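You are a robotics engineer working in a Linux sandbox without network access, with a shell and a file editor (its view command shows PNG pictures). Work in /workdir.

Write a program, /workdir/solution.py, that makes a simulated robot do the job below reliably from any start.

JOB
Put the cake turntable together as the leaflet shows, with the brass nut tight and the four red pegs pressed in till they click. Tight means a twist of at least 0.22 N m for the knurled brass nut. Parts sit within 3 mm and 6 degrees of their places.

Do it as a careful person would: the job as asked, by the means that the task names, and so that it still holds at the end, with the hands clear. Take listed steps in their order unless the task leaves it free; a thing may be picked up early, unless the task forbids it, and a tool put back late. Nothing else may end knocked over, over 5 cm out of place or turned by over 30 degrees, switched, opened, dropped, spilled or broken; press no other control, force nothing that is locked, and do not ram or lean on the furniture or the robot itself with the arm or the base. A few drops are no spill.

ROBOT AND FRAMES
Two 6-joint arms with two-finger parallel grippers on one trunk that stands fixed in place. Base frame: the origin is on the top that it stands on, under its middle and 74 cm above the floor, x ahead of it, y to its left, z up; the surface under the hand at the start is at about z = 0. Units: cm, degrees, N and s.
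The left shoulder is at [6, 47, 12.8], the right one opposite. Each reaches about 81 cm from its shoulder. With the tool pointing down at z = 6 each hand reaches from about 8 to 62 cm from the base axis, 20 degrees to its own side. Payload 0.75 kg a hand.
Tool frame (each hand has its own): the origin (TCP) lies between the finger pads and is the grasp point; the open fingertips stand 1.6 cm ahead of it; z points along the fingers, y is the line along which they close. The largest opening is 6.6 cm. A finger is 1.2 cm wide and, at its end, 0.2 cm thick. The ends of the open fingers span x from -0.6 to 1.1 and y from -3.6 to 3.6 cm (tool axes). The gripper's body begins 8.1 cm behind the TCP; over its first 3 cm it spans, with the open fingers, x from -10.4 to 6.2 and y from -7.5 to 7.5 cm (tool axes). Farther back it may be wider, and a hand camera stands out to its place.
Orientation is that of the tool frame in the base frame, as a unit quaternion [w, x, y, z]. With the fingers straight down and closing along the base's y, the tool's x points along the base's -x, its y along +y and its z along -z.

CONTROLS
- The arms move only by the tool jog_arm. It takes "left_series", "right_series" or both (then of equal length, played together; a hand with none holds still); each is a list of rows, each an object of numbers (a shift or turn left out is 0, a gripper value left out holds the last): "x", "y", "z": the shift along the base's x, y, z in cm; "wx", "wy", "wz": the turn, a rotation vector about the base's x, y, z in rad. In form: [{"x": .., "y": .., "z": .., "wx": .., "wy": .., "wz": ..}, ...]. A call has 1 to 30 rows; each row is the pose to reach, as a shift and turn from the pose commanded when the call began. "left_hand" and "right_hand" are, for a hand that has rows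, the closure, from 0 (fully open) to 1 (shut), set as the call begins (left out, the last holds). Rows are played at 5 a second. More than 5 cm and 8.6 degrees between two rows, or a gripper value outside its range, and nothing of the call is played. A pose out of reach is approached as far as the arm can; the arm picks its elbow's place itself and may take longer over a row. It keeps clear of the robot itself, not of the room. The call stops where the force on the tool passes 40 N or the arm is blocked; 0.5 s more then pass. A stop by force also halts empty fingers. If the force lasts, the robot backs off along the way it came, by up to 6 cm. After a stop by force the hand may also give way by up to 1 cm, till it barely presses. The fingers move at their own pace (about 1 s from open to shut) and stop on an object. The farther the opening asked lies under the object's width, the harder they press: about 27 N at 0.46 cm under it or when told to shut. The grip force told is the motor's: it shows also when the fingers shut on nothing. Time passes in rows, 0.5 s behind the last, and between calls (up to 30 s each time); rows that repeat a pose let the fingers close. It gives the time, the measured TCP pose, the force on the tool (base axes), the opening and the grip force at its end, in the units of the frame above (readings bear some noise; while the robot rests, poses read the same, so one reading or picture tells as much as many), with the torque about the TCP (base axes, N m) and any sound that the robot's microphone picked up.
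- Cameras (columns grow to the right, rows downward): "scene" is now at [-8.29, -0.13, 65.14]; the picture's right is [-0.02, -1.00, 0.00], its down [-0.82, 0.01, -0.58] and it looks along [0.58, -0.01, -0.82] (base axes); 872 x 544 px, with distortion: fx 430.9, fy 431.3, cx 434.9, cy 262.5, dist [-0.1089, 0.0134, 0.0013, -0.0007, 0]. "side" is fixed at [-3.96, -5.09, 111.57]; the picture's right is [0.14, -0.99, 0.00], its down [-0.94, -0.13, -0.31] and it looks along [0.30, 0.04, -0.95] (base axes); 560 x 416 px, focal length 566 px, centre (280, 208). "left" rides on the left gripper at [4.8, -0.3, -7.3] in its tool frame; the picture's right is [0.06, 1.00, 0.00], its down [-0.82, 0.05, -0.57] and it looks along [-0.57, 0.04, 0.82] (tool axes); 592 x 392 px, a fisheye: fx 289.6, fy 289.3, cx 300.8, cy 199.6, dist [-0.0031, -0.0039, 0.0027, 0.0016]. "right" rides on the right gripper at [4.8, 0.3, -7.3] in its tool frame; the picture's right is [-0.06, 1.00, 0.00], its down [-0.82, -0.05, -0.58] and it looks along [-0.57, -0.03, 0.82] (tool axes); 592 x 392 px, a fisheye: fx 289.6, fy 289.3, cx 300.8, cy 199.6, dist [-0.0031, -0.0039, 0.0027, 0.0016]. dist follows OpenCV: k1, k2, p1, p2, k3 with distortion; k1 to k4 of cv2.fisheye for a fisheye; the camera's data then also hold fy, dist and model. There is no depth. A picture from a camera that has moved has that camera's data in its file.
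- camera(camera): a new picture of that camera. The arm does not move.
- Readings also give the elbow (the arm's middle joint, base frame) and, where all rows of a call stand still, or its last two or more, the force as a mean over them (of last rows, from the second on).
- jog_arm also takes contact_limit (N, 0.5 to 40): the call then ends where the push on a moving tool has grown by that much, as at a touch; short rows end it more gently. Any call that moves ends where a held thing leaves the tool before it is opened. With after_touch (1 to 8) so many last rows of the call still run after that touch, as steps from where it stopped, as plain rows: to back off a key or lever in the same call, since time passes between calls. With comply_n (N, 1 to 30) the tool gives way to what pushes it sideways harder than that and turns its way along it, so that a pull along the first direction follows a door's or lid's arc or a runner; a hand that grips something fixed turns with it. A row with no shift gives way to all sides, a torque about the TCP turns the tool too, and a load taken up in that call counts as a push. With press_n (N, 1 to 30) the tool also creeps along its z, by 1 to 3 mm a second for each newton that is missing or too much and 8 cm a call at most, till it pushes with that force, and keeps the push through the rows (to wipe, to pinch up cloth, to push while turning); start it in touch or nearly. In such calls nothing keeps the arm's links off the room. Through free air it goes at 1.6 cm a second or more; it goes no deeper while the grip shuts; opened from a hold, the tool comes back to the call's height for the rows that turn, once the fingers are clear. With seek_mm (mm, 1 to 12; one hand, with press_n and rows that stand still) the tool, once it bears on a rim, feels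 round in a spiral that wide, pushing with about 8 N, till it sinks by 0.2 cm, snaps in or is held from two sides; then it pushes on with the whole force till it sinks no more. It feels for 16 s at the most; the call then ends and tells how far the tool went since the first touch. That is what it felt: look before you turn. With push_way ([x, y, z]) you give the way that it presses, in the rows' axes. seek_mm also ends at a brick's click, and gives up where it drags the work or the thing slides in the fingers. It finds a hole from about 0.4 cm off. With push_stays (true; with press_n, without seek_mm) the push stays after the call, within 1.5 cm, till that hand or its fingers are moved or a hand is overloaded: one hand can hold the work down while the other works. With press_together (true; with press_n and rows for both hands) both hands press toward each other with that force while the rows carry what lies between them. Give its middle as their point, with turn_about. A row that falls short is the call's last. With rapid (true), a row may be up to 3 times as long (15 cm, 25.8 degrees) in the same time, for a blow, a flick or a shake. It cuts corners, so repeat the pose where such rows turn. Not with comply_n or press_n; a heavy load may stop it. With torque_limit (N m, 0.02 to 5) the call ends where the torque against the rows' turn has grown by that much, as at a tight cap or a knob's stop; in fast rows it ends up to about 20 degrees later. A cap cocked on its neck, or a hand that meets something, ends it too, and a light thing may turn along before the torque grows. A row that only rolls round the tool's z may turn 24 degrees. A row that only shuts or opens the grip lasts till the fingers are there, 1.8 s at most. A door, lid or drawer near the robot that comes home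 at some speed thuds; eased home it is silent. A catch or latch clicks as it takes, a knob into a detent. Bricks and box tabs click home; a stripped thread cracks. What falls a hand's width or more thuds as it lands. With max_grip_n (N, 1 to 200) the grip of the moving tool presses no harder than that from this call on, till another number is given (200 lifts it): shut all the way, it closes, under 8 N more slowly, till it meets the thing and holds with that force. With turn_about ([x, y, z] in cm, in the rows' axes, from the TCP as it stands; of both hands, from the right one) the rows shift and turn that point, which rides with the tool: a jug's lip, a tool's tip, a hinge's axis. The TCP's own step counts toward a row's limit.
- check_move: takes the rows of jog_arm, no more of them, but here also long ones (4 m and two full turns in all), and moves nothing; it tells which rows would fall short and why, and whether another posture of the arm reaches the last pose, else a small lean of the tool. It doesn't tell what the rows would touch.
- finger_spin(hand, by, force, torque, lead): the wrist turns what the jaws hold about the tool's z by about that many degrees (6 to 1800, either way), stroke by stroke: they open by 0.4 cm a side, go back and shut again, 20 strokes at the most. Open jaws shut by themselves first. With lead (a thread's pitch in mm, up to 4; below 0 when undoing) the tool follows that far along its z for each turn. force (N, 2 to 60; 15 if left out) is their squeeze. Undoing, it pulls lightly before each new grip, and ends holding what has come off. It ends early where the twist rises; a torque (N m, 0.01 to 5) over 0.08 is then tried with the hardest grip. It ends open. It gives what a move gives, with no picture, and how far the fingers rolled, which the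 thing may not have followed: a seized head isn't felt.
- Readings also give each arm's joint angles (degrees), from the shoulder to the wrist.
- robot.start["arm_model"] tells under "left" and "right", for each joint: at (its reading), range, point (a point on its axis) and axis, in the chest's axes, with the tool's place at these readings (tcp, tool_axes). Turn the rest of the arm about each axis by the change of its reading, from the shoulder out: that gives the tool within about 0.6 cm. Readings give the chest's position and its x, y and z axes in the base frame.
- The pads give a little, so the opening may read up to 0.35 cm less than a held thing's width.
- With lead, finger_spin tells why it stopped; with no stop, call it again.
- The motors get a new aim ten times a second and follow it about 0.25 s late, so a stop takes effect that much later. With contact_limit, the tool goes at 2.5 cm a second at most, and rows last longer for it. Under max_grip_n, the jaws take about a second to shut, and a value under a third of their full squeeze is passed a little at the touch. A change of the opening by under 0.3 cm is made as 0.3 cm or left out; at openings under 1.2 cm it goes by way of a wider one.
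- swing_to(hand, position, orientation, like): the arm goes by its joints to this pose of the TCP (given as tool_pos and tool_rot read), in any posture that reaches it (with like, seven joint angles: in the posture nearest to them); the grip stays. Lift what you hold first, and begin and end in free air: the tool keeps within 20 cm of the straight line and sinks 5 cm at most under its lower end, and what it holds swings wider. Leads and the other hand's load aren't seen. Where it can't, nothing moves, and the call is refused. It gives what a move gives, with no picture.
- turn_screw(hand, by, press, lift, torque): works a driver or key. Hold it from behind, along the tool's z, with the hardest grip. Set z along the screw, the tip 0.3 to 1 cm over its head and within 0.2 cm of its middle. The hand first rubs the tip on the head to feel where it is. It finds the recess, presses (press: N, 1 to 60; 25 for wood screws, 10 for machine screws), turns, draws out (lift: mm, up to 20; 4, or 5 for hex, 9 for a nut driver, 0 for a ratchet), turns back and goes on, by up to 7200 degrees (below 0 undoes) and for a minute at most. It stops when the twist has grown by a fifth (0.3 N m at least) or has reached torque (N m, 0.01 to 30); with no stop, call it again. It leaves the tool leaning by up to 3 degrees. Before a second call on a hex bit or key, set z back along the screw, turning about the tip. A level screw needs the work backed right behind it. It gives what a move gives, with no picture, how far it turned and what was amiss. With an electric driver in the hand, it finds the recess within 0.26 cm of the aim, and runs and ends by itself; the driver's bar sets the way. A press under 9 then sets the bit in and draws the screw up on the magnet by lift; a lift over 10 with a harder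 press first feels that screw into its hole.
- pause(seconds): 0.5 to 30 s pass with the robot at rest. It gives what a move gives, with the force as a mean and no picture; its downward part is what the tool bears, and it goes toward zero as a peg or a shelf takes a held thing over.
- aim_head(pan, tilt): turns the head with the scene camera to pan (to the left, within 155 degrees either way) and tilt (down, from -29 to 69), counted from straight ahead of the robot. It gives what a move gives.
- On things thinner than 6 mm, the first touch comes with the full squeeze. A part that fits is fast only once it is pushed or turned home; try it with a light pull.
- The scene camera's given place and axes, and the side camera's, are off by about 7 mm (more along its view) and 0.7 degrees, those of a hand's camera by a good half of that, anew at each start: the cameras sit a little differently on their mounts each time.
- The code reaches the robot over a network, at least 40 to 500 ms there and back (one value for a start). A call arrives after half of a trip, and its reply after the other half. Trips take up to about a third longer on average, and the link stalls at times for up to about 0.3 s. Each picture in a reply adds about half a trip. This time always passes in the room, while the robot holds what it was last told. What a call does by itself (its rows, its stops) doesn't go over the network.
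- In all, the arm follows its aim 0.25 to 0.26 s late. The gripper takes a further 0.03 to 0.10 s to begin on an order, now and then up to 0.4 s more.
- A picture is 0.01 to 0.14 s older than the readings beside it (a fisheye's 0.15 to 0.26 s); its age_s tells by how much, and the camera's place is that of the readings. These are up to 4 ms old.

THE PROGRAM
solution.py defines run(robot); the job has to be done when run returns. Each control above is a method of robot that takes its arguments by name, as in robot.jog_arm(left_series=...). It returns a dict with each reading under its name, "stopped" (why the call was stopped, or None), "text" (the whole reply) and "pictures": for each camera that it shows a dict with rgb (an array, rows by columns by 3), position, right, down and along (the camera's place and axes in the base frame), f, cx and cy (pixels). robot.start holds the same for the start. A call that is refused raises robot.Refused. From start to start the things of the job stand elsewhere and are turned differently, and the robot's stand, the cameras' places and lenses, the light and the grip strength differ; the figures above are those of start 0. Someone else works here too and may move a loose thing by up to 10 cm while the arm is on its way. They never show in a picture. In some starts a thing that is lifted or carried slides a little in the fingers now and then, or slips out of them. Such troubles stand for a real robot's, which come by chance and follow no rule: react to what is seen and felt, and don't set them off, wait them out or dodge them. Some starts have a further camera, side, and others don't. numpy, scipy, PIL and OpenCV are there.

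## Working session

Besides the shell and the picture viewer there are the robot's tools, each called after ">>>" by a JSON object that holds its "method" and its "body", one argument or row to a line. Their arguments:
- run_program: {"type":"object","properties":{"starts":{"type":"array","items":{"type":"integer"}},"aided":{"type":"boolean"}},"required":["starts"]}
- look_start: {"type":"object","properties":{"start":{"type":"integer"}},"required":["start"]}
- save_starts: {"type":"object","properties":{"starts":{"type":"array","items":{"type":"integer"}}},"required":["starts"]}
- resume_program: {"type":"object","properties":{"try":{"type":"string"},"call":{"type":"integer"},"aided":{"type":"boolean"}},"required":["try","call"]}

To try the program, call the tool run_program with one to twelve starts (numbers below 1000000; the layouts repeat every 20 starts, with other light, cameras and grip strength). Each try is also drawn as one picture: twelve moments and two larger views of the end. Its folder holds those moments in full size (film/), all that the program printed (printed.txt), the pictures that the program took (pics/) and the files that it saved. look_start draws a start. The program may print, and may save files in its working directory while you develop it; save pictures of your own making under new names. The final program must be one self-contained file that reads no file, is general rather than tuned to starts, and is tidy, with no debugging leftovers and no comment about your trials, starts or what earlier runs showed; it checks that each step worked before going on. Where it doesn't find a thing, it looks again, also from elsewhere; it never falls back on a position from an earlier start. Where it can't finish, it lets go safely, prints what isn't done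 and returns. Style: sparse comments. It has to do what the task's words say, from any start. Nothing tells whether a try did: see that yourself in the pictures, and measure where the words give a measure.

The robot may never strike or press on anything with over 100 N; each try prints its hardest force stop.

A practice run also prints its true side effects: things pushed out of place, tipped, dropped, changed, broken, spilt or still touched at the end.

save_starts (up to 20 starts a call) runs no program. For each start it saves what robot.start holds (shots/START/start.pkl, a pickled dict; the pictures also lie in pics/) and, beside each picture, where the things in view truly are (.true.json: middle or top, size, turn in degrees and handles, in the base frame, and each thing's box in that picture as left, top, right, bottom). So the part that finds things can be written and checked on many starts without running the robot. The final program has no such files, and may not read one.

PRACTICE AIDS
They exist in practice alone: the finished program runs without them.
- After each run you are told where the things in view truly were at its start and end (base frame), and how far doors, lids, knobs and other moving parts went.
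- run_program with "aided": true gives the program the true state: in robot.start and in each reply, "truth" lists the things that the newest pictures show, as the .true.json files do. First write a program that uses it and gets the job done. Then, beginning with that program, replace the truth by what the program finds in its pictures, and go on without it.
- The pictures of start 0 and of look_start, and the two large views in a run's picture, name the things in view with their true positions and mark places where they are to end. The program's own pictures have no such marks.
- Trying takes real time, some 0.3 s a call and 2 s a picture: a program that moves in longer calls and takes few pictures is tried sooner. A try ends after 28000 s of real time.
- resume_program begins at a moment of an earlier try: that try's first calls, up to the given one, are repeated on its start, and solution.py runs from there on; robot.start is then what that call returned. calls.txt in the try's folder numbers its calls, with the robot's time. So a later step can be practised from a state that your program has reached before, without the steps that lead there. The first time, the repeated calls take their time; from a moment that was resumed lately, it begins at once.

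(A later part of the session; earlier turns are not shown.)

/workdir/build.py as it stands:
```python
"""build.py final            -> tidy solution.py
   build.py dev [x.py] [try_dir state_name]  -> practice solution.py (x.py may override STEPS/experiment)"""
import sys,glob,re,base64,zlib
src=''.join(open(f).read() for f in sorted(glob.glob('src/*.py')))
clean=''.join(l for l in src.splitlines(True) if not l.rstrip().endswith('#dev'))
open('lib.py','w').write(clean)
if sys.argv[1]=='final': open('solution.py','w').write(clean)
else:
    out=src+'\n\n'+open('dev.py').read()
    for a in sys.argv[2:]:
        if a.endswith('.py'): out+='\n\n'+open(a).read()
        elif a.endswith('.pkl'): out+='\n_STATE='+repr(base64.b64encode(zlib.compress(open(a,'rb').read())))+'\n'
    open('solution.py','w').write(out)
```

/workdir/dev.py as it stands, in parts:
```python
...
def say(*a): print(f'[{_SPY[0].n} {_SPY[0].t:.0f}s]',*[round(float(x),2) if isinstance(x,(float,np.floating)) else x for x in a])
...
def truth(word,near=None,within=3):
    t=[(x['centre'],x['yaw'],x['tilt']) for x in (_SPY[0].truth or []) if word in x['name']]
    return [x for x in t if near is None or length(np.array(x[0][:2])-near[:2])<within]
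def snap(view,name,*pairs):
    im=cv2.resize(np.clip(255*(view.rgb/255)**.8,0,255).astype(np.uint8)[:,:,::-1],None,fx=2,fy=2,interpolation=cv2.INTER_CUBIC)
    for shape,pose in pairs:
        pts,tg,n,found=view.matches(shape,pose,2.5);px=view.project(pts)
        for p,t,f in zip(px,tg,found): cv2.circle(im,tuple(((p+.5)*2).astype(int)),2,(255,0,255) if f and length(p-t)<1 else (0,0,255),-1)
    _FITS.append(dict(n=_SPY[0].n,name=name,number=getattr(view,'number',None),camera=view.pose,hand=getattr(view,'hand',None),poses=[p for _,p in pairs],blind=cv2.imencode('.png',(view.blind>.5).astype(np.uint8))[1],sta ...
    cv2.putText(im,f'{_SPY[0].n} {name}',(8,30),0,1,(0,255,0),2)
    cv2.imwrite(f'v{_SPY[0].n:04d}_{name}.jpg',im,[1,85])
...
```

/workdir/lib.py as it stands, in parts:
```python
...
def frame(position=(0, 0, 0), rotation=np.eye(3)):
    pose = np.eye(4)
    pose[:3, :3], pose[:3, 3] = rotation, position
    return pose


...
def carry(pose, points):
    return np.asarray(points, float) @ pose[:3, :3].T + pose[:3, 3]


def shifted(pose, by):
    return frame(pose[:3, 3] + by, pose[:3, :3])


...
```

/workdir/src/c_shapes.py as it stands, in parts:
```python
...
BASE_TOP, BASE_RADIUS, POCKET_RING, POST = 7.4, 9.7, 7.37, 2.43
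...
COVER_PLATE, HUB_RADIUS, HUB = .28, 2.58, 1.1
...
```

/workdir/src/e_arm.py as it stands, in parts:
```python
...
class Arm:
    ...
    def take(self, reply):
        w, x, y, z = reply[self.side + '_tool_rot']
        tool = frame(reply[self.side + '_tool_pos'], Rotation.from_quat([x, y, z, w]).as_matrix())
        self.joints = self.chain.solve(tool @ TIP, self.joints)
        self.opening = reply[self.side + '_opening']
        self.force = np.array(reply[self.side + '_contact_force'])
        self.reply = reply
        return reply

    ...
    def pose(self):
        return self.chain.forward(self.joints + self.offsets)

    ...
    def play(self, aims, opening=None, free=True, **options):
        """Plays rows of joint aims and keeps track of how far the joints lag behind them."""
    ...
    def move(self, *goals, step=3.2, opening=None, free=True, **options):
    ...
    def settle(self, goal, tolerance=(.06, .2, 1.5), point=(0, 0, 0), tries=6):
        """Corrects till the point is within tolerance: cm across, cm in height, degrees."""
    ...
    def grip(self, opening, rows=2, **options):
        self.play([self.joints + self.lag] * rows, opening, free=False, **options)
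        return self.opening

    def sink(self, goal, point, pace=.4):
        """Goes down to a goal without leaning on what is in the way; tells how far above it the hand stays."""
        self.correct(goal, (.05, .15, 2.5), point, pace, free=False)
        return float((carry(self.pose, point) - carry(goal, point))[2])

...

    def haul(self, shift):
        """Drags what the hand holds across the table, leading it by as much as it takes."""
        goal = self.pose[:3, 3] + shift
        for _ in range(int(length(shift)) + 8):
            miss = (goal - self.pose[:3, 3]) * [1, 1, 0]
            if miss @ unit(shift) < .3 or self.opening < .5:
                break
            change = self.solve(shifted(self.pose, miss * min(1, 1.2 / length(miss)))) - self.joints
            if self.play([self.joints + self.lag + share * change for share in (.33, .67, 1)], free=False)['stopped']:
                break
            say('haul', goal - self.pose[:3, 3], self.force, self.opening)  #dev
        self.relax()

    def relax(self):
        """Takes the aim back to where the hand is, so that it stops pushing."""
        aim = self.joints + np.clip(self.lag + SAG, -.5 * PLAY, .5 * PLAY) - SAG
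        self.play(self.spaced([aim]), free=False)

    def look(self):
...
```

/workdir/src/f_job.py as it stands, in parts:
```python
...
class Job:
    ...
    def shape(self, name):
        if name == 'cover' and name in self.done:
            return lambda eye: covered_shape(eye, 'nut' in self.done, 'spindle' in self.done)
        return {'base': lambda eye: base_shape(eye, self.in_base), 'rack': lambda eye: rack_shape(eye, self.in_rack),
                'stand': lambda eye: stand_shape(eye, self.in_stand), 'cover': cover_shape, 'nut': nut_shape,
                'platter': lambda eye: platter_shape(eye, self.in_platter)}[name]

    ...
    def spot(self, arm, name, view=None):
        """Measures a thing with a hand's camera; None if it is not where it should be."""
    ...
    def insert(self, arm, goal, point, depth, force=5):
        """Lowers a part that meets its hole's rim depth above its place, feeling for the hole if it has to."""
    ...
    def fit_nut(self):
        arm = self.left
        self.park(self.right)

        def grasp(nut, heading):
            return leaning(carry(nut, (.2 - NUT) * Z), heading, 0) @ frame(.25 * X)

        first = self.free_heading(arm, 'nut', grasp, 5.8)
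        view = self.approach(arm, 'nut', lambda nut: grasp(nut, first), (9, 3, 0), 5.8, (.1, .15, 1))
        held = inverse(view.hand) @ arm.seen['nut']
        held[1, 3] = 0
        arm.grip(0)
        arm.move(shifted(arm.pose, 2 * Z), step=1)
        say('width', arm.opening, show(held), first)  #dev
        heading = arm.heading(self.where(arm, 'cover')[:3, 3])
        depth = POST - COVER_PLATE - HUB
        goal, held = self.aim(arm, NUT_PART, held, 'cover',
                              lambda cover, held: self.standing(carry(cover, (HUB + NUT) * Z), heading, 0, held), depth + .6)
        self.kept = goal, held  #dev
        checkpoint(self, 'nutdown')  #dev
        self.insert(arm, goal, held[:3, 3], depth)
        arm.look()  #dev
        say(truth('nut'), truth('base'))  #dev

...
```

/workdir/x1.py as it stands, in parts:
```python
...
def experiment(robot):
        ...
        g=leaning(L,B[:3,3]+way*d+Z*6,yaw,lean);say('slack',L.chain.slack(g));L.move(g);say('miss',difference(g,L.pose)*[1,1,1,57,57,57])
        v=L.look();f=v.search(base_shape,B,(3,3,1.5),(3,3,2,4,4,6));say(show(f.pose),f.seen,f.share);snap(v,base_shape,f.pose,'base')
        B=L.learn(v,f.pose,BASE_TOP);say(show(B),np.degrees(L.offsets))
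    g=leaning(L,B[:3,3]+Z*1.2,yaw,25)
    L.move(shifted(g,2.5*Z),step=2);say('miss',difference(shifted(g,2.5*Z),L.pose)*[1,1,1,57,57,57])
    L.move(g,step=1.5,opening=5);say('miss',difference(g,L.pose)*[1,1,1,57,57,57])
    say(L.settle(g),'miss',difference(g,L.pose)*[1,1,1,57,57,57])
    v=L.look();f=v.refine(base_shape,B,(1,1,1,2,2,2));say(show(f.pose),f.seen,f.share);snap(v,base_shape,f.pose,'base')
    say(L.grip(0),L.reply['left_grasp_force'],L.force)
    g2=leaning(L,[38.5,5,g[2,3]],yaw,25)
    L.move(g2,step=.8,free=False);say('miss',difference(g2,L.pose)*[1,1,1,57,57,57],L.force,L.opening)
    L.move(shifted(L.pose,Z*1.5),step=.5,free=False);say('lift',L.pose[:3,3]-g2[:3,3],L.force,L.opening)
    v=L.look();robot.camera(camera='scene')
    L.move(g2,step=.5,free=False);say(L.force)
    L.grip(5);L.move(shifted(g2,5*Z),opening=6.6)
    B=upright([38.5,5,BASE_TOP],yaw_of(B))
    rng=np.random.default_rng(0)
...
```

```bash
cd /workdir && d=$(ls -d runs/*/ | tail -1) && echo $d; cat $d/printed.txt | cut -c1-400 | head -20
```

```text
runs/010_start5/
[233 396s] left nut [25.77  8.44  2.63] rv[ 0.1  0.  -0. ] 101 0.85 [ 0.   0.5 -0.5  1.3 -0.3 -0.4]
[234 399s] miss [ 0.1  -0.19  0.12  0.02  0.1   0.27]
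[235 399s] left nut [25.78  8.37  2.65] rv[0.1 0.1 0. ] 100 0.71 [-0.   0.6 -0.6  1.3 -0.5 -0.4]
[236 401s] miss [ 0.05 -0.07  0.   -0.33  0.   -0.49]
[237 401s] left nut [25.83  8.33  2.59] rv[0.1 0.1 0. ] 99 0.81 [-0.   0.6 -0.6  1.4 -0.6 -0.5]
[239 405s] width 4.53 [-0.36  0.   -0.92] rv[ -51.2 -172.5   -0.2] -33.48
[241 409s] held [-0.48  0.03 -1.05] rv[ -50.9 -171.7    1. ] 80 0.8
[241 409s] left cover [40.66  5.95  7.65] rv[-0.  -0.2 10.5] 132 0.84 [ 0.   0.3 -0.5  1.1 -0.3 -0.4]
[241 409s] to go [ 0.04 -0.06 -3.72]
[243 413s] settled [-0.   -0.04 -1.43]
[244 413s] held [-0.47  0.03 -1.05] rv[ -51.  -172.     1.1] 80 0.78
[244 413s] left cover [40.58  6.    7.66] rv[-0.1 -0.1 11. ] 131 0.89 [ 0.   0.3 -0.4  1.  -0.2 -0.4]
[244 413s] to go [ 0.06 -0.01 -1.45]
[244 413s] settled [-0.01 -0.01 -1.42]
[244 413s] ===== nutdown
[245 416s] insert 1.05 0.8 [-0.06 -0.06 -0.8 ] [ 10.3 -12.1   5.4]
   # 246 jog_arm None ['the left tool went since the first touch: [0.03, 0.01, -0.11]']
[246 434s] inserted [-0.08  0.   -0.7 ] [-16.4  18.    7.9]
[247 434s] [([40.3, 5.9, 10.0], -121.0, 0)] [([40.3, 5.9, 5.7], -79.0, 0)]
[247 434s] ===== spin
```

```bash
cd /workdir && python3 - <<'E'
p='src/e_arm.py';s=open(p).read()
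s=s.replace('''    def haul(self''','''    def roll(self, to, pace, **options):
        """Turns the last joint alone to an angle, by pace degrees a row."""
        aim = self.joints + self.lag
        change = np.radians(to) - aim[5]
        count = int(np.ceil(abs(np.degrees(change)) / pace))
        aims = [aim + change * (k + 1) / count * np.eye(6)[5] for k in range(count)]
        for first in range(0, count, 30):
            if self.play(aims[first:first + 30], free=False, **options)['stopped']:
                return False
        return True

    def haul(self''')
s=s.replace("        self.reply = reply\n","        self.twist = -reply[self.side + '_wrist_torque'][2]\n        self.reply = reply\n")
open(p,'w').write(s)
p='src/f_job.py';s=open(p).read()
s=s.replace('''        self.insert(arm, goal, held[:3, 3], depth)
        arm.look()  #dev
''','''        say('sunk', arm.sink(shifted(goal, -.1 * Z), held[:3, 3], .25), arm.force)  #dev
        arm.look()  #dev
''')
open(p,'w').write(s)
E
cat > x2.py <<'E'
def experiment(job):
    job.heights['cover']=BASE_TOP+COVER_PLATE
    job.fit_nut()
    arm=job.left
    goal,held=job.kept
    cover=arm.seen['cover']
    def rep(w):
        v=arm.look();say(w,arm.pose[:3,3]-cover[:3,3],'q6',np.degrees(arm.joints[5]),'open',arm.opening,arm.reply['left_grasp_force'],'F',arm.force,'T',arm.reply['left_wrist_torque'],truth('nut'));return v
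    rep('start')
    for k in range(6):
        ok=arm.roll(160,20,torque_limit=.12)
        rep('stroke')
        if not ok: break
        arm.grip(5.5);arm.relax()
        arm.roll(-160,20)
        g=frame(carry(cover,(HUB+.3)*Z),arm.pose[:3,:3])@frame(.42*X)
        arm.settle(g,(.1,.15,2),tries=3)
        v=rep('back');snap(v,'nut',(job.shape('cover'),cover))
        arm.grip(0,max_grip_n=10);rep('grip')
    arm.grip(0,max_grip_n=200)
    for lim in (.3,.3,.3):
        arm.roll(min(np.degrees(arm.joints[5])+40,170),1.5,torque_limit=lim);rep('tighten')
    arm.grip(6);arm.move(shifted(arm.pose,3*Z));v=rep('up');job.done.append('nut');job.spot(arm,'cover',v)
E
python3 build.py dev x2.py runs/009_start5/s0231_nut.pkl && python3 -c "import lib"
```

```text
(no output)
```

>>> {"method": "resume_program", "body": {
  "try": "009_start5",
  "call": 231,
  "aided": true
}}

```text
start 5: the program ran to its end; ended at 474 s after 46 calls; force stops 0; side effects: none; picture: runs/011_start5/film.png
truly, at the start (base frame, cm): turntable base middle [42.2, 3.0, 5.7], turned -90.0 degrees; roller middle [25.0, -4.0, 3.5], turned 0.0 degrees; roller middle [25.0, -8.7, 3.5], turned 0.0 degrees; roller middle [25.0, -13.4, 3.5], turned 0.0 degrees; roller middle [25.0, -18.1, 3.5], turned 0.0 degrees; roller middle [25.0, -22.8, 3.5], turned 0.0 degrees; roller middle [25.0, -27.5, 3.5], turned 0.0 degrees; roller middle [25.0, -32.2, 3.5], turned 0.0 degrees; roller middle [25.0, -36.9, 3.5], turned 0.0 degrees; roller cover middle [42.4, -27.0, 2.1], turned -80.0 degrees; steel spindle middle [24.2, 17.8, 3.7], turned -90.0 degrees; turntable platter middle [41.4, 33.0, 2.7], turned -90.0 degrees; knurled brass nut middle [25.4, 8.5, 2.0], turned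 -90.0 degrees; stop peg middle [24.2, 36.2, 3.4], turned -90.0 degrees; stop peg middle [24.2, 31.6, 3.4], turned -90.0 degrees; stop peg middle [24.2, 27.0, 3.4], turned -90.0 degrees
truly, at the end (base frame, cm): turntable base middle [40.3, 5.9, 5.7], turned -79.0 degrees; roller middle [47.4, 7.2, 7.1], turned 11.0 degrees; roller middle [44.3, 11.9, 7.1], turned 56.0 degrees; roller middle [38.9, 13.1, 7.1], turned 101.0 degrees; roller middle [34.3, 9.9, 7.1], turned -34.0 degrees; roller middle [46.3, 1.7, 7.1], turned -34.0 degrees; roller middle [33.1, 4.6, 7.1], turned 11.0 degrees; roller middle [41.6, -1.2, 7.1], turned -79.0 degrees; roller middle [36.2, -0.1, 7.1], turned 56.0 degrees; roller cover middle [40.2, 5.8, 8.1], turned -35.0 degrees; steel spindle middle [24.2, 17.8, 3.7], turned -90.0 degrees; turntable platter middle [41.4, 33.0, 2.7], turned -90.0 degrees; knurled brass nut middle [40.3, 5.9, 9.8], turned -34.0 degrees; stop peg middle [24.2, 36.2, 3.4], turned -90.0 degrees; stop peg middle [24.2, 31.6, 3.4], turned -90.0 degrees; stop peg middle [24.2, 27.0, 3.4], turned -90.0 degrees
 399s] left nut [25.78  8.43  2.64] rv[0.1 0.1 0.1] 99 0.78 [ 0.   0.6 -0.6  1.4 -0.4 -0.5]
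[236 401s] miss [ 0.01 -0.03 -0.06  0.05 -0.26 -0.06]
[237 401s] left nut [25.83  8.35  2.59] rv[0.1 0.2 0.1] 99 0.72 [ 0.   0.6 -0.6  1.5 -0.6 -0.6]
[239 405s] width 4.53 [-0.3   0.   -0.85] rv[ -51.7 -172.2    0.4] -33.48
[241 409s] held [-0.32 -0.01 -0.94] rv[ -51.6 -172.     1.6] 86 0.71
[241 409s] left cover [40.66  5.98  7.65] rv[-0.  -0.2 11.2] 132 0.83 [ 0.   0.3 -0.5  1.1 -0.3 -0.5]
[241 409s] to go [ 0.09 -0.12 -3.89]
[246 417s] settled [-0.08  0.07 -1.81]
[247 417s] held [-0.33 -0.03 -0.92] rv[ 51.6 172.1  -2.5] 86 0.76
[247 417s] left cover [40.59  5.98  7.67] rv[-0.  -0.2 11.2] 129 0.87 [ 0.   0.3 -0.4  1.  -0.2 -0.5]
[247 417s] to go [-0.02  0.11 -1.79]
[251 423s] settled [-0.03  0.07 -1.61]
[251 423s] ===== nutdown
[252 426s] sunk 0.88 [ 10.4 -12.5   5.5]
[253 426s] [([40.2, 5.9, 10.0], -106.0, 0)] [([40.2, 5.9, 5.7], -79.0, 0)]
[254 426s] start [-0.21  0.36  2.15] q6 0.2 open 4.53 23.3 F [ 10.4 -12.5   5.5] T [0.33, 0.19, 0.05] [([40.2, 5.9, 10.0], -106.0, 0)]
[256 429s] stroke [ 0.48 -0.21  2.15] q6 159.49 open 4.53 22.7 F [ -8.5   9.8 -10.7] T [-0.37, -0.16, 0.08] [([40.2, 5.9, 9.9], 94.0, 0)]
[263 441s] back [ 0.14 -0.47  1.32] q6 -159.99 open 5.52 0.1 F [-12.1  14.   -3.9] T [-0.16, -0.26, 0.05] [([40.2, 5.9, 9.9], 94.0, 0)]
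[265 444s] grip [ 0.2  -0.48  1.35] q6 -159.79 open 4.58 8.3 F [  8.8 -10.5   7.6] T [0.17, 0.22, -0.02] [([40.2, 5.9, 9.9], 94.0, 0)]
   # 266 jog_arm stopped in row 3 (left hand): the torque grew by the amount asked; the commanded pose is now the measured one ['stopped in row 3 (left hand): the torque grew by the amount asked; the commanded pose is now the measured one']
[267 446s] stroke [-0.13 -0.66  1.46] q6 -131.81 open 4.51 8.6 F [ 8.6 -8.7  2.9] T [0.18, 0.25, 0.0] [([40.2, 5.9, 9.9], 74.0, 0)]
[270 457s] tighten [-0.57 -0.47  1.48] q6 -93.93 open 4.42 21.8 F [ 3.1 -5.6  4.6] T [-0.03, -0.13, 0.09] [([40.3, 5.9, 9.9], 37.0, 0)]
[272 464s] tighten [-0.78 -0.01  1.52] q6 -55.46 open 4.4 21.3 F [-9.6 11.1  0.7] T [-0.07, -0.2, 0.08] [([40.3, 5.9, 9.9], 0.0, 0)]
[274 470s] tighten [-0.59  0.43  1.53] q6 -17.0 open 4.33 20.1 F [-6.2  7.6  0.1] T [0.32, 0.17, 0.06] [([40.3, 5.9, 9.8], -34.0, 0)]
[277 473s] up [-0.87 -0.12  4.56] q6 -18.56 open 6.03 0.1 F [-6.6  8.6 -1.5] T [0.02, -0.11, 0.03] [([40.3, 5.9, 9.8], -34.0, 0)]
[277 473s] left cover [40.74  6.33  7.67] rv[-0.2  0.3 11. ] 226 0.65 [ 0.   0.2 -0.4  1.6 -0.1 -1. ]
```

```bash
cd /workdir && d=$(ls -d runs/*/ | tail -1) && echo $d; sed -n '/nutdown/,$p' $d/printed.txt | cut -c1-300 | head -12
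```

```text
runs/011_start5/
[251 423s] ===== nutdown
[252 426s] sunk 0.88 [ 10.4 -12.5   5.5]
[253 426s] [([40.2, 5.9, 10.0], -106.0, 0)] [([40.2, 5.9, 5.7], -79.0, 0)]
[254 426s] start [-0.21  0.36  2.15] q6 0.2 open 4.53 23.3 F [ 10.4 -12.5   5.5] T [0.33, 0.19, 0.05] [([40.2, 5.9, 10.0], -106.0, 0)]
[256 429s] stroke [ 0.48 -0.21  2.15] q6 159.49 open 4.53 22.7 F [ -8.5   9.8 -10.7] T [-0.37, -0.16, 0.08] [([40.2, 5.9, 9.9], 94.0, 0)]
[263 441s] back [ 0.14 -0.47  1.32] q6 -159.99 open 5.52 0.1 F [-12.1  14.   -3.9] T [-0.16, -0.26, 0.05] [([40.2, 5.9, 9.9], 94.0, 0)]
[265 444s] grip [ 0.2  -0.48  1.35] q6 -159.79 open 4.58 8.3 F [  8.8 -10.5   7.6] T [0.17, 0.22, -0.02] [([40.2, 5.9, 9.9], 94.0, 0)]
   # 266 jog_arm stopped in row 3 (left hand): the torque grew by the amount asked; the commanded pose is now the measured one ['stopped in row 3 (left hand): the torque grew by the amount asked; the commanded pose is now the measured one']
[267 446s] stroke [-0.13 -0.66  1.46] q6 -131.81 open 4.51 8.6 F [ 8.6 -8.7  2.9] T [0.18, 0.25, 0.0] [([40.2, 5.9, 9.9], 74.0, 0)]
[270 457s] tighten [-0.57 -0.47  1.48] q6 -93.93 open 4.42 21.8 F [ 3.1 -5.6  4.6] T [-0.03, -0.13, 0.09] [([40.3, 5.9, 9.9], 37.0, 0)]
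[272 464s] tighten [-0.78 -0.01  1.52] q6 -55.46 open 4.4 21.3 F [-9.6 11.1  0.7] T [-0.07, -0.2, 0.08] [([40.3, 5.9, 9.9], 0.0, 0)]
[274 470s] tighten [-0.59  0.43  1.53] q6 -17.0 open 4.33 20.1 F [-6.2  7.6  0.1] T [0.32, 0.17, 0.06] [([40.3, 5.9, 9.8], -34.0, 0)]
```

```bash
cd /workdir && ls && wc -l src/*.py dev.py build.py && cat src/e_arm.py
```

```text
an1.py
b1.py
base0.py
build.py
bundle.py
dev.py
kin.py
lib.py
m1.png
m2.png
mont.py
pics
runs
shots
solution.py
src
start0
t_plan.py
t_scene.py
vis0.py
x1.py
x2.py
   85 src/a_geometry.py
  241 src/b_vision.py
  207 src/c_shapes.py
   47 src/d_survey.py
  315 src/e_arm.py
  381 src/f_job.py
   54 dev.py
   13 build.py
 1343 total


# The fingertips' middle in the tool frame.
TIP = frame((.42, 0, 1.6))
# A joint that moves rests this far (degrees) behind its aim, and sags by SAG.
PLAY = np.radians([.17, .85, .55, .15, .3, .3])
SAG = np.radians([0, 0, .6, 0, -.1, 0])
FULL_OPENING = 6.6


class Chain:
    """Kinematics of one arm, from its shoulder to the fingertips' middle."""

    def __init__(self, start, side):
        model = start['arm_model'][side]
        points = np.array(model['point']) + start['chest position']
        self.shoulder, elbow, wrist = points[1], points[3], points[5]
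        self.upper, self.fore = length(elbow - self.shoulder), length(wrist - elbow)
        self.hand = length(np.array(model['tcp']) + start['chest position'] - wrist)
        self.to_wrist = inverse(TIP)[:3, 3] - self.hand * Z

    def wrist(self, pose):
        return carry(pose, self.to_wrist)

    def slack(self, pose):
        return self.upper + self.fore - length(self.wrist(pose) - self.shoulder)

    def forward(self, q):
        waist = spin(q[0] * Z)
        fore = waist @ spin((q[1] + q[2]) * Y)
        wrist = self.shoulder + self.upper * (waist @ spin(q[1] * Y))[:, 2] + self.fore * fore[:, 2]
        rotation = fore @ spin(q[3] * Z) @ spin(q[4] * Y) @ spin(q[5] * Z)
        return frame(wrist - rotation @ self.to_wrist, rotation)

    def solve(self, pose, near):
        way = self.wrist(pose) - self.shoulder
        cosine = (way @ way - self.upper ** 2 - self.fore ** 2) / (2 * self.upper * self.fore)
        elbow = np.arccos(np.clip(cosine, -1, 1))
        waist = np.arctan2(way[1], way[0])
        lift = (np.arctan2(length(way[:2]), way[2])
                - np.arctan2(self.fore * np.sin(elbow), self.upper + self.fore * np.cos(elbow)))
        rest = (spin(waist * Z) @ spin((lift + elbow) * Y)).T @ pose[:3, :3]
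        options = [np.array([waist, lift, elbow, np.arctan2(s * rest[1, 2], s * rest[0, 2]),
                             s * np.arccos(np.clip(rest[2, 2], -1, 1)), np.arctan2(s * rest[2, 1], -s * rest[2, 0])])
                   for s in SIDES]
        return min(options, key=lambda q: abs(q[3] - near[3]) + abs(q[4] - near[4]))

    def jacobian(self, q):
        pose = self.forward(q)
        return np.stack([difference(self.forward(q + 1e-5 * e), pose) / 1e-5 for e in np.eye(6)], 1)


class Arm:
    """One arm with its camera. Poses are those of the fingertips' middle, corrected by what it has seen."""

    def __init__(self, robot, side):
        self.robot, self.side = robot, side
        self.chain = Chain(robot.start, side)
        self.joints = np.radians([0, 0, 0, 0, 90, 0])
        self.take(robot.start)
        self.lag = -SAG
        self.offsets, self.doubt = np.zeros(6), np.eye(6) * np.radians(1.5) ** 2
        view = View(robot.start['pictures'][side])
        self.rays = view.rays()
        self.told_mount = inverse(self.chain.forward(self.joints)) @ view.pose
        self.mount = self.told_mount
        self.last_measured = self.joints
        self.seen, self.scene_shift = {}, None

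    def take(self, reply):
        w, x, y, z = reply[self.side + '_tool_rot']
        tool = frame(reply[self.side + '_tool_pos'], Rotation.from_quat([x, y, z, w]).as_matrix())
        self.joints = self.chain.solve(tool @ TIP, self.joints)
        self.opening = reply[self.side + '_opening']
        self.force = np.array(reply[self.side + '_contact_force'])
        self.twist = -reply[self.side + '_wrist_torque'][2]
        self.reply = reply
        return reply

    @property
    def pose(self):
        return self.chain.forward(self.joints + self.offsets)

    def solve(self, pose, near=None):
        return self.chain.solve(pose, self.joints if near is None else near) - self.offsets

    def reaches(self, pose, slack=.8):
        q = self.chain.solve(pose, np.radians([0, 0, 0, 0, 90, 0])) - self.offsets
        return (self.chain.slack(pose) > slack and -100 < np.degrees(q[4]) < 121 and abs(np.degrees(q[5])) < 166)

    def within_reach(self, pose, slack=.6):
        """The pose, leant about the fingertips as far as it takes to reach it."""
        axis = unit(np.cross(pose[:3, 3] - self.chain.shoulder, Z))
        for _ in range(90):
            if self.chain.slack(pose) > slack:
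                break
            pose = frame(pose[:3, 3], turn(axis, .5) @ pose[:3, :3])
        return pose

    def lean_for(self, place, heading, least, usual=25, slack=4):
        """The least lean that keeps the arm from stretching straight; None if the place is out of reach."""
        for lean in range(least, 36, 5):
            if self.reaches(leaning(place, heading, lean), slack if lean < usual else 1):
                return lean
        return None

    def heading(self, place):
        way = place[:2] - self.chain.shoulder[:2]
        return float(np.degrees(np.arctan2(way[1], way[0])))

    def play(self, aims, opening=None, free=True, **options):
        """Plays rows of joint aims and keeps track of how far the joints lag behind them."""
        origin = self.chain.forward(self.joints + self.lag) @ inverse(TIP)
        changes = [difference(self.chain.forward(aim) @ inverse(TIP), origin) for aim in aims]
        options[self.side + '_series'] = [dict(zip(('x', 'y', 'z', 'wx', 'wy', 'wz'), map(float, c))) for c in changes]
        if opening is not None:
            options[self.side + '_hand'] = float(np.clip(1 - opening / FULL_OPENING, 0, 1))
        before = expected = self.joints
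        for aim in aims:
            expected = np.clip(expected, aim + SAG - PLAY, aim + SAG + PLAY)
        reply = self.take(self.robot.jog_arm(**options))
        went = self.joints - before
        if reply['stopped'] or 'press_n' in options:
            self.lag = np.sign(went) * PLAY - SAG
        elif free:
            slipped = (abs(expected - before) < 1e-6) & (abs(went) > np.radians(.25))
            self.lag = np.where(slipped, np.sign(went) * PLAY - SAG, aims[-1] - expected)
        else:
            self.lag = aims[-1] - self.joints
        return reply

    def route(self, start, goal, near, step):
        """Joint rows along which the fingertips run straight and the hand rolls the way its joint allows."""
        roll = self.solve(goal, near)[5] - near[5]
        swing = rotvec(goal[:3, :3] @ spin(-roll * Z) @ start[:3, :3].T)
        way, angle = goal[:3, 3] - start[:3, 3], length(swing + roll * start[:3, 2])
        count = int(np.ceil(max(length(way) / step, np.degrees(angle) / min(6.5, 3 * step), 1)))
        shares = np.arange(1, count + 1) / count
        if count > 2:
            shares = np.r_[.35 / count, shares[:-1], 1 - .3 / count, 1]
        rows = []
        for share in shares:
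            pose = frame(start[:3, 3] + share * way, spin(share * swing) @ start[:3, :3] @ spin(share * roll * Z))
            near = self.solve(self.within_reach(pose, .4), near)
            rows.append(near)
        return rows

    def move(self, *goals, step=3.2, opening=None, free=True, **options):
        rows, start = [self.joints], self.pose
        for goal in goals:
            rows += self.route(start, goal, rows[-1], step)
            start = goal
        while len(rows) > 1:
            batch, rows = rows[:25], rows[24:]
            aims, lag, anchor = [], self.lag, batch[0]
            for row in batch[1:]:
                going = abs(row - anchor) > np.radians(.08)
                lag = np.where(going, np.sign(row - anchor) * PLAY - SAG, lag)
                anchor = np.where(going, row, anchor)
                aims.append(anchor + lag)
            aims = self.spaced(aims)
            for first in range(0, len(aims), 30):
                if self.play(aims[first:first + 30], opening, free, **options)['stopped']:
                    return False
        return True

    def travel(self, goal, clear, **options):
        """Goes to a pose by way of a height that is clear of everything."""
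        ends = (self.pose, goal) if gap(self.pose, goal) > 2.5 else ()
        above = [self.within_reach(shifted(end, (clear - end[2, 3]) * Z)) for end in ends if end[2, 3] < clear - .3]
        if not self.move(*above, goal, **options):
            raise Failed(f'the {self.side} arm was stopped on its way')

    def spaced(self, aims):
        """The aims with rows put in wherever a step would be too long for the robot."""
        rows = [self.joints + self.lag]
        for aim in aims:
            change = difference(self.chain.forward(aim), self.chain.forward(rows[-1]))
            count = int(np.ceil(max(length(change[:3]) / 4.5, np.degrees(length(change[3:])) / 8.2, 1)))
            rows += list(np.linspace(rows[-1], aim, count + 1)[1:])
        return rows[1:]

    def correct(self, goal, tolerance, point=(0, 0, 0), pace=1.0, **options):
        """One short move of a point that rides with the hand; joints that would have to unstick are spared."""
        across, up, degrees = tolerance
        scale = 1 / np.r_[across, across, up, np.radians([degrees] * 3)]
        miss = difference(goal @ frame(point), self.pose @ frame(point))
        jacobian = self.chain.jacobian(self.joints + self.offsets)
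        jacobian[:3] += np.cross(jacobian[3:].T, self.pose[:3, :3] @ point).T
        jacobian *= scale[:, None]
        choices = []
        for used in itertools.product((False, True), repeat=6):
            used = np.array(used)
            columns = jacobian * used
            change = np.linalg.solve(columns.T @ columns + np.eye(6) / np.radians(4) ** 2, columns.T @ (miss * scale))
            lag = np.where(used, np.sign(change) * PLAY - SAG, self.lag)
            risk = (np.radians(.03) * used + .15 * abs(lag - self.lag)) * length(jacobian.T)
            choices.append((np.sum((miss * scale - jacobian @ change) ** 2) + np.sum(risk ** 2), change, lag))
        _, change, lag = min(choices[1:], key=lambda choice: choice[0])
        count = min(int(length(miss[:3]) / pace) + 1, 20)
        shares = np.r_[np.arange(1, count + 1) / count, 1]
        return self.play(self.spaced([self.joints + lag + share * change for share in shares]), **options)

    def settle(self, goal, tolerance=(.06, .2, 1.5), point=(0, 0, 0), tries=6):
        """Corrects till the point is within tolerance: cm across, cm in height, degrees."""
        for attempt in range(tries + 1):
            miss = difference(goal @ frame(point), self.pose @ frame(point))
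            if np.all(np.array([length(miss[:2]), abs(miss[2]), np.degrees(length(miss[3:]))]) < tolerance):
                return True
            if attempt == tries or self.correct(goal, tolerance, point)['stopped']:
                return False

    def grip(self, opening, rows=2, **options):
        self.play([self.joints + self.lag] * rows, opening, free=False, **options)
        return self.opening

    def sink(self, goal, point, pace=.4):
        """Goes down to a goal without leaning on what is in the way; tells how far above it the hand stays."""
        self.correct(goal, (.05, .15, 2.5), point, pace, free=False)
        return float((carry(self.pose, point) - carry(goal, point))[2])

    def press(self, force, rows=2, **options):
        return self.play([self.joints + self.lag] * rows, press_n=force, push_way=[0, 0, -1], **options)

    def roll(self, to, pace, **options):
        """Turns the last joint alone to an angle, by pace degrees a row."""
        aim = self.joints + self.lag
        change = np.radians(to) - aim[5]
        count = int(np.ceil(abs(np.degrees(change)) / pace))
        aims = [aim + change * (k + 1) / count * np.eye(6)[5] for k in range(count)]
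        for first in range(0, count, 30):
            if self.play(aims[first:first + 30], free=False, **options)['stopped']:
                return False
        return True

    def haul(self, shift):
        """Drags what the hand holds across the table, leading it by as much as it takes."""
        goal = self.pose[:3, 3] + shift
        for _ in range(int(length(shift)) + 8):
            miss = (goal - self.pose[:3, 3]) * [1, 1, 0]
            if miss @ unit(shift) < .3 or self.opening < .5:
                break
            change = self.solve(shifted(self.pose, miss * min(1, 1.2 / length(miss)))) - self.joints
            if self.play([self.joints + self.lag + share * change for share in (.33, .67, 1)], free=False)['stopped']:
                break
            say('haul', goal - self.pose[:3, 3], self.force, self.opening)  #dev
        self.relax()

    def relax(self):
        """Takes the aim back to where the hand is, so that it stops pushing."""
        aim = self.joints + np.clip(self.lag + SAG, -.5 * PLAY, .5 * PLAY) - SAG
        self.play(self.spaced([aim]), free=False)

    def look(self):
        view = View(self.robot.camera(camera=self.side)['pictures'][self.side])
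        joints = self.chain.solve(view.pose @ inverse(self.told_mount), self.joints)
        view.joints = joints + self.offsets
        view.number = _SPY[0].pictures  #dev
        view.hand = self.chain.forward(view.joints)
        view.pose = view.hand @ self.mount
        view.blind[(self.rays[..., 2] < np.cos(np.radians(60))) | self.finger_mask()] = 1
        return view

    def finger_mask(self):
        eye, mask = self.mount[:3, 3], False
        for s in SIDES:
            near, far = (np.array([x, s * (self.opening / 2 - .1), .04]) for x in (.57, -.5))
            inside = np.array([-.3, s * (self.opening / 2 + .6), -2.5]) - eye

            def within(point, way):
                normal = np.cross(point - eye, way)
                return self.rays @ (np.sign(normal @ inside) * normal @ self.mount[:3, :3]).astype(np.float32) > 0

            mask |= (within(near, far - near) & within(far, (-.367, s * .104, -1))
                     & (within(near, (.22, s * .457, -1)) | within(np.array([1.6, 0, -4]), Y)))
        return mask

    def calibrate(self):
        """Finds where the camera truly sits, from the open fingers' outline."""
        view = View(self.robot.camera(camera=self.side)['pictures'][self.side])
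        view.pose = self.told_mount
        fingers = finger_shape(self.opening)
        fit = view.search(lambda eye: fingers, frame(), (1.3, 1.0, 1.6), (1, 1, 1, .3, .3, .5), tries=6)
        if fit.good(.7):
            self.mount = inverse(fit.pose) @ self.told_mount
        return fit.good(.7)

    def measure(self, view, shape, guess, span=0.0, yaws=(0,)):
        """Fits a thing that lies level at the guess's height, and corrects the joints' offsets by it."""
        guess = upright(guess[:3, 3], yaw_of(guess))
        jacobian = self.chain.jacobian(view.joints)
        lever = guess[:3, 3] - view.hand[:3, 3]
        rows = np.vstack([jacobian[2] + np.cross(jacobian[3:].T, lever)[:, 2], jacobian[3:5]])
        drift = np.radians(.05) + .008 * length((view.joints - self.last_measured)[:5])
        doubt = self.doubt + np.eye(6) * drift ** 2
        before = rows @ doubt @ rows.T + np.diag([.15, np.radians(.4), np.radians(.4)]) ** 2
        up, roll, pitch = np.sqrt(np.diag(before))
        spread = (span + .5, span + .5, up, np.degrees(roll), np.degrees(pitch), 3 + span + np.ptp(yaws))
        fit = view.search(shape, guess, (span, span, min(1.5 * up, 2)), spread, yaws) if span else view.refine(shape, guess, spread)
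        if fit.good():
            gain = doubt @ rows.T @ np.linalg.inv(before)
            change = -gain @ difference(fit.pose, guess)[2:5]
            known = np.linalg.inv(np.linalg.inv(before) + np.linalg.inv(fit.doubt[2:5, 2:5]) - np.diag(1 / np.diag(before)))
            self.doubt = doubt - gain @ (before - known) @ gain.T
            self.offsets, view.joints = self.offsets + change, view.joints + change
            self.last_measured = view.joints
            correction = self.chain.forward(view.joints) @ inverse(view.hand)
            view.hand, view.pose, fit.pose = correction @ view.hand, correction @ view.pose, correction @ fit.pose
        return fit

    def inspect(self, view, shape, held, spread, span=None):
        """Fits a thing between the fingers, in the hand's frame."""
        close = copy.copy(view)
        close.pose = self.mount
        return close.search(shape, held, span, spread) if span else close.refine(shape, held, spread)
```

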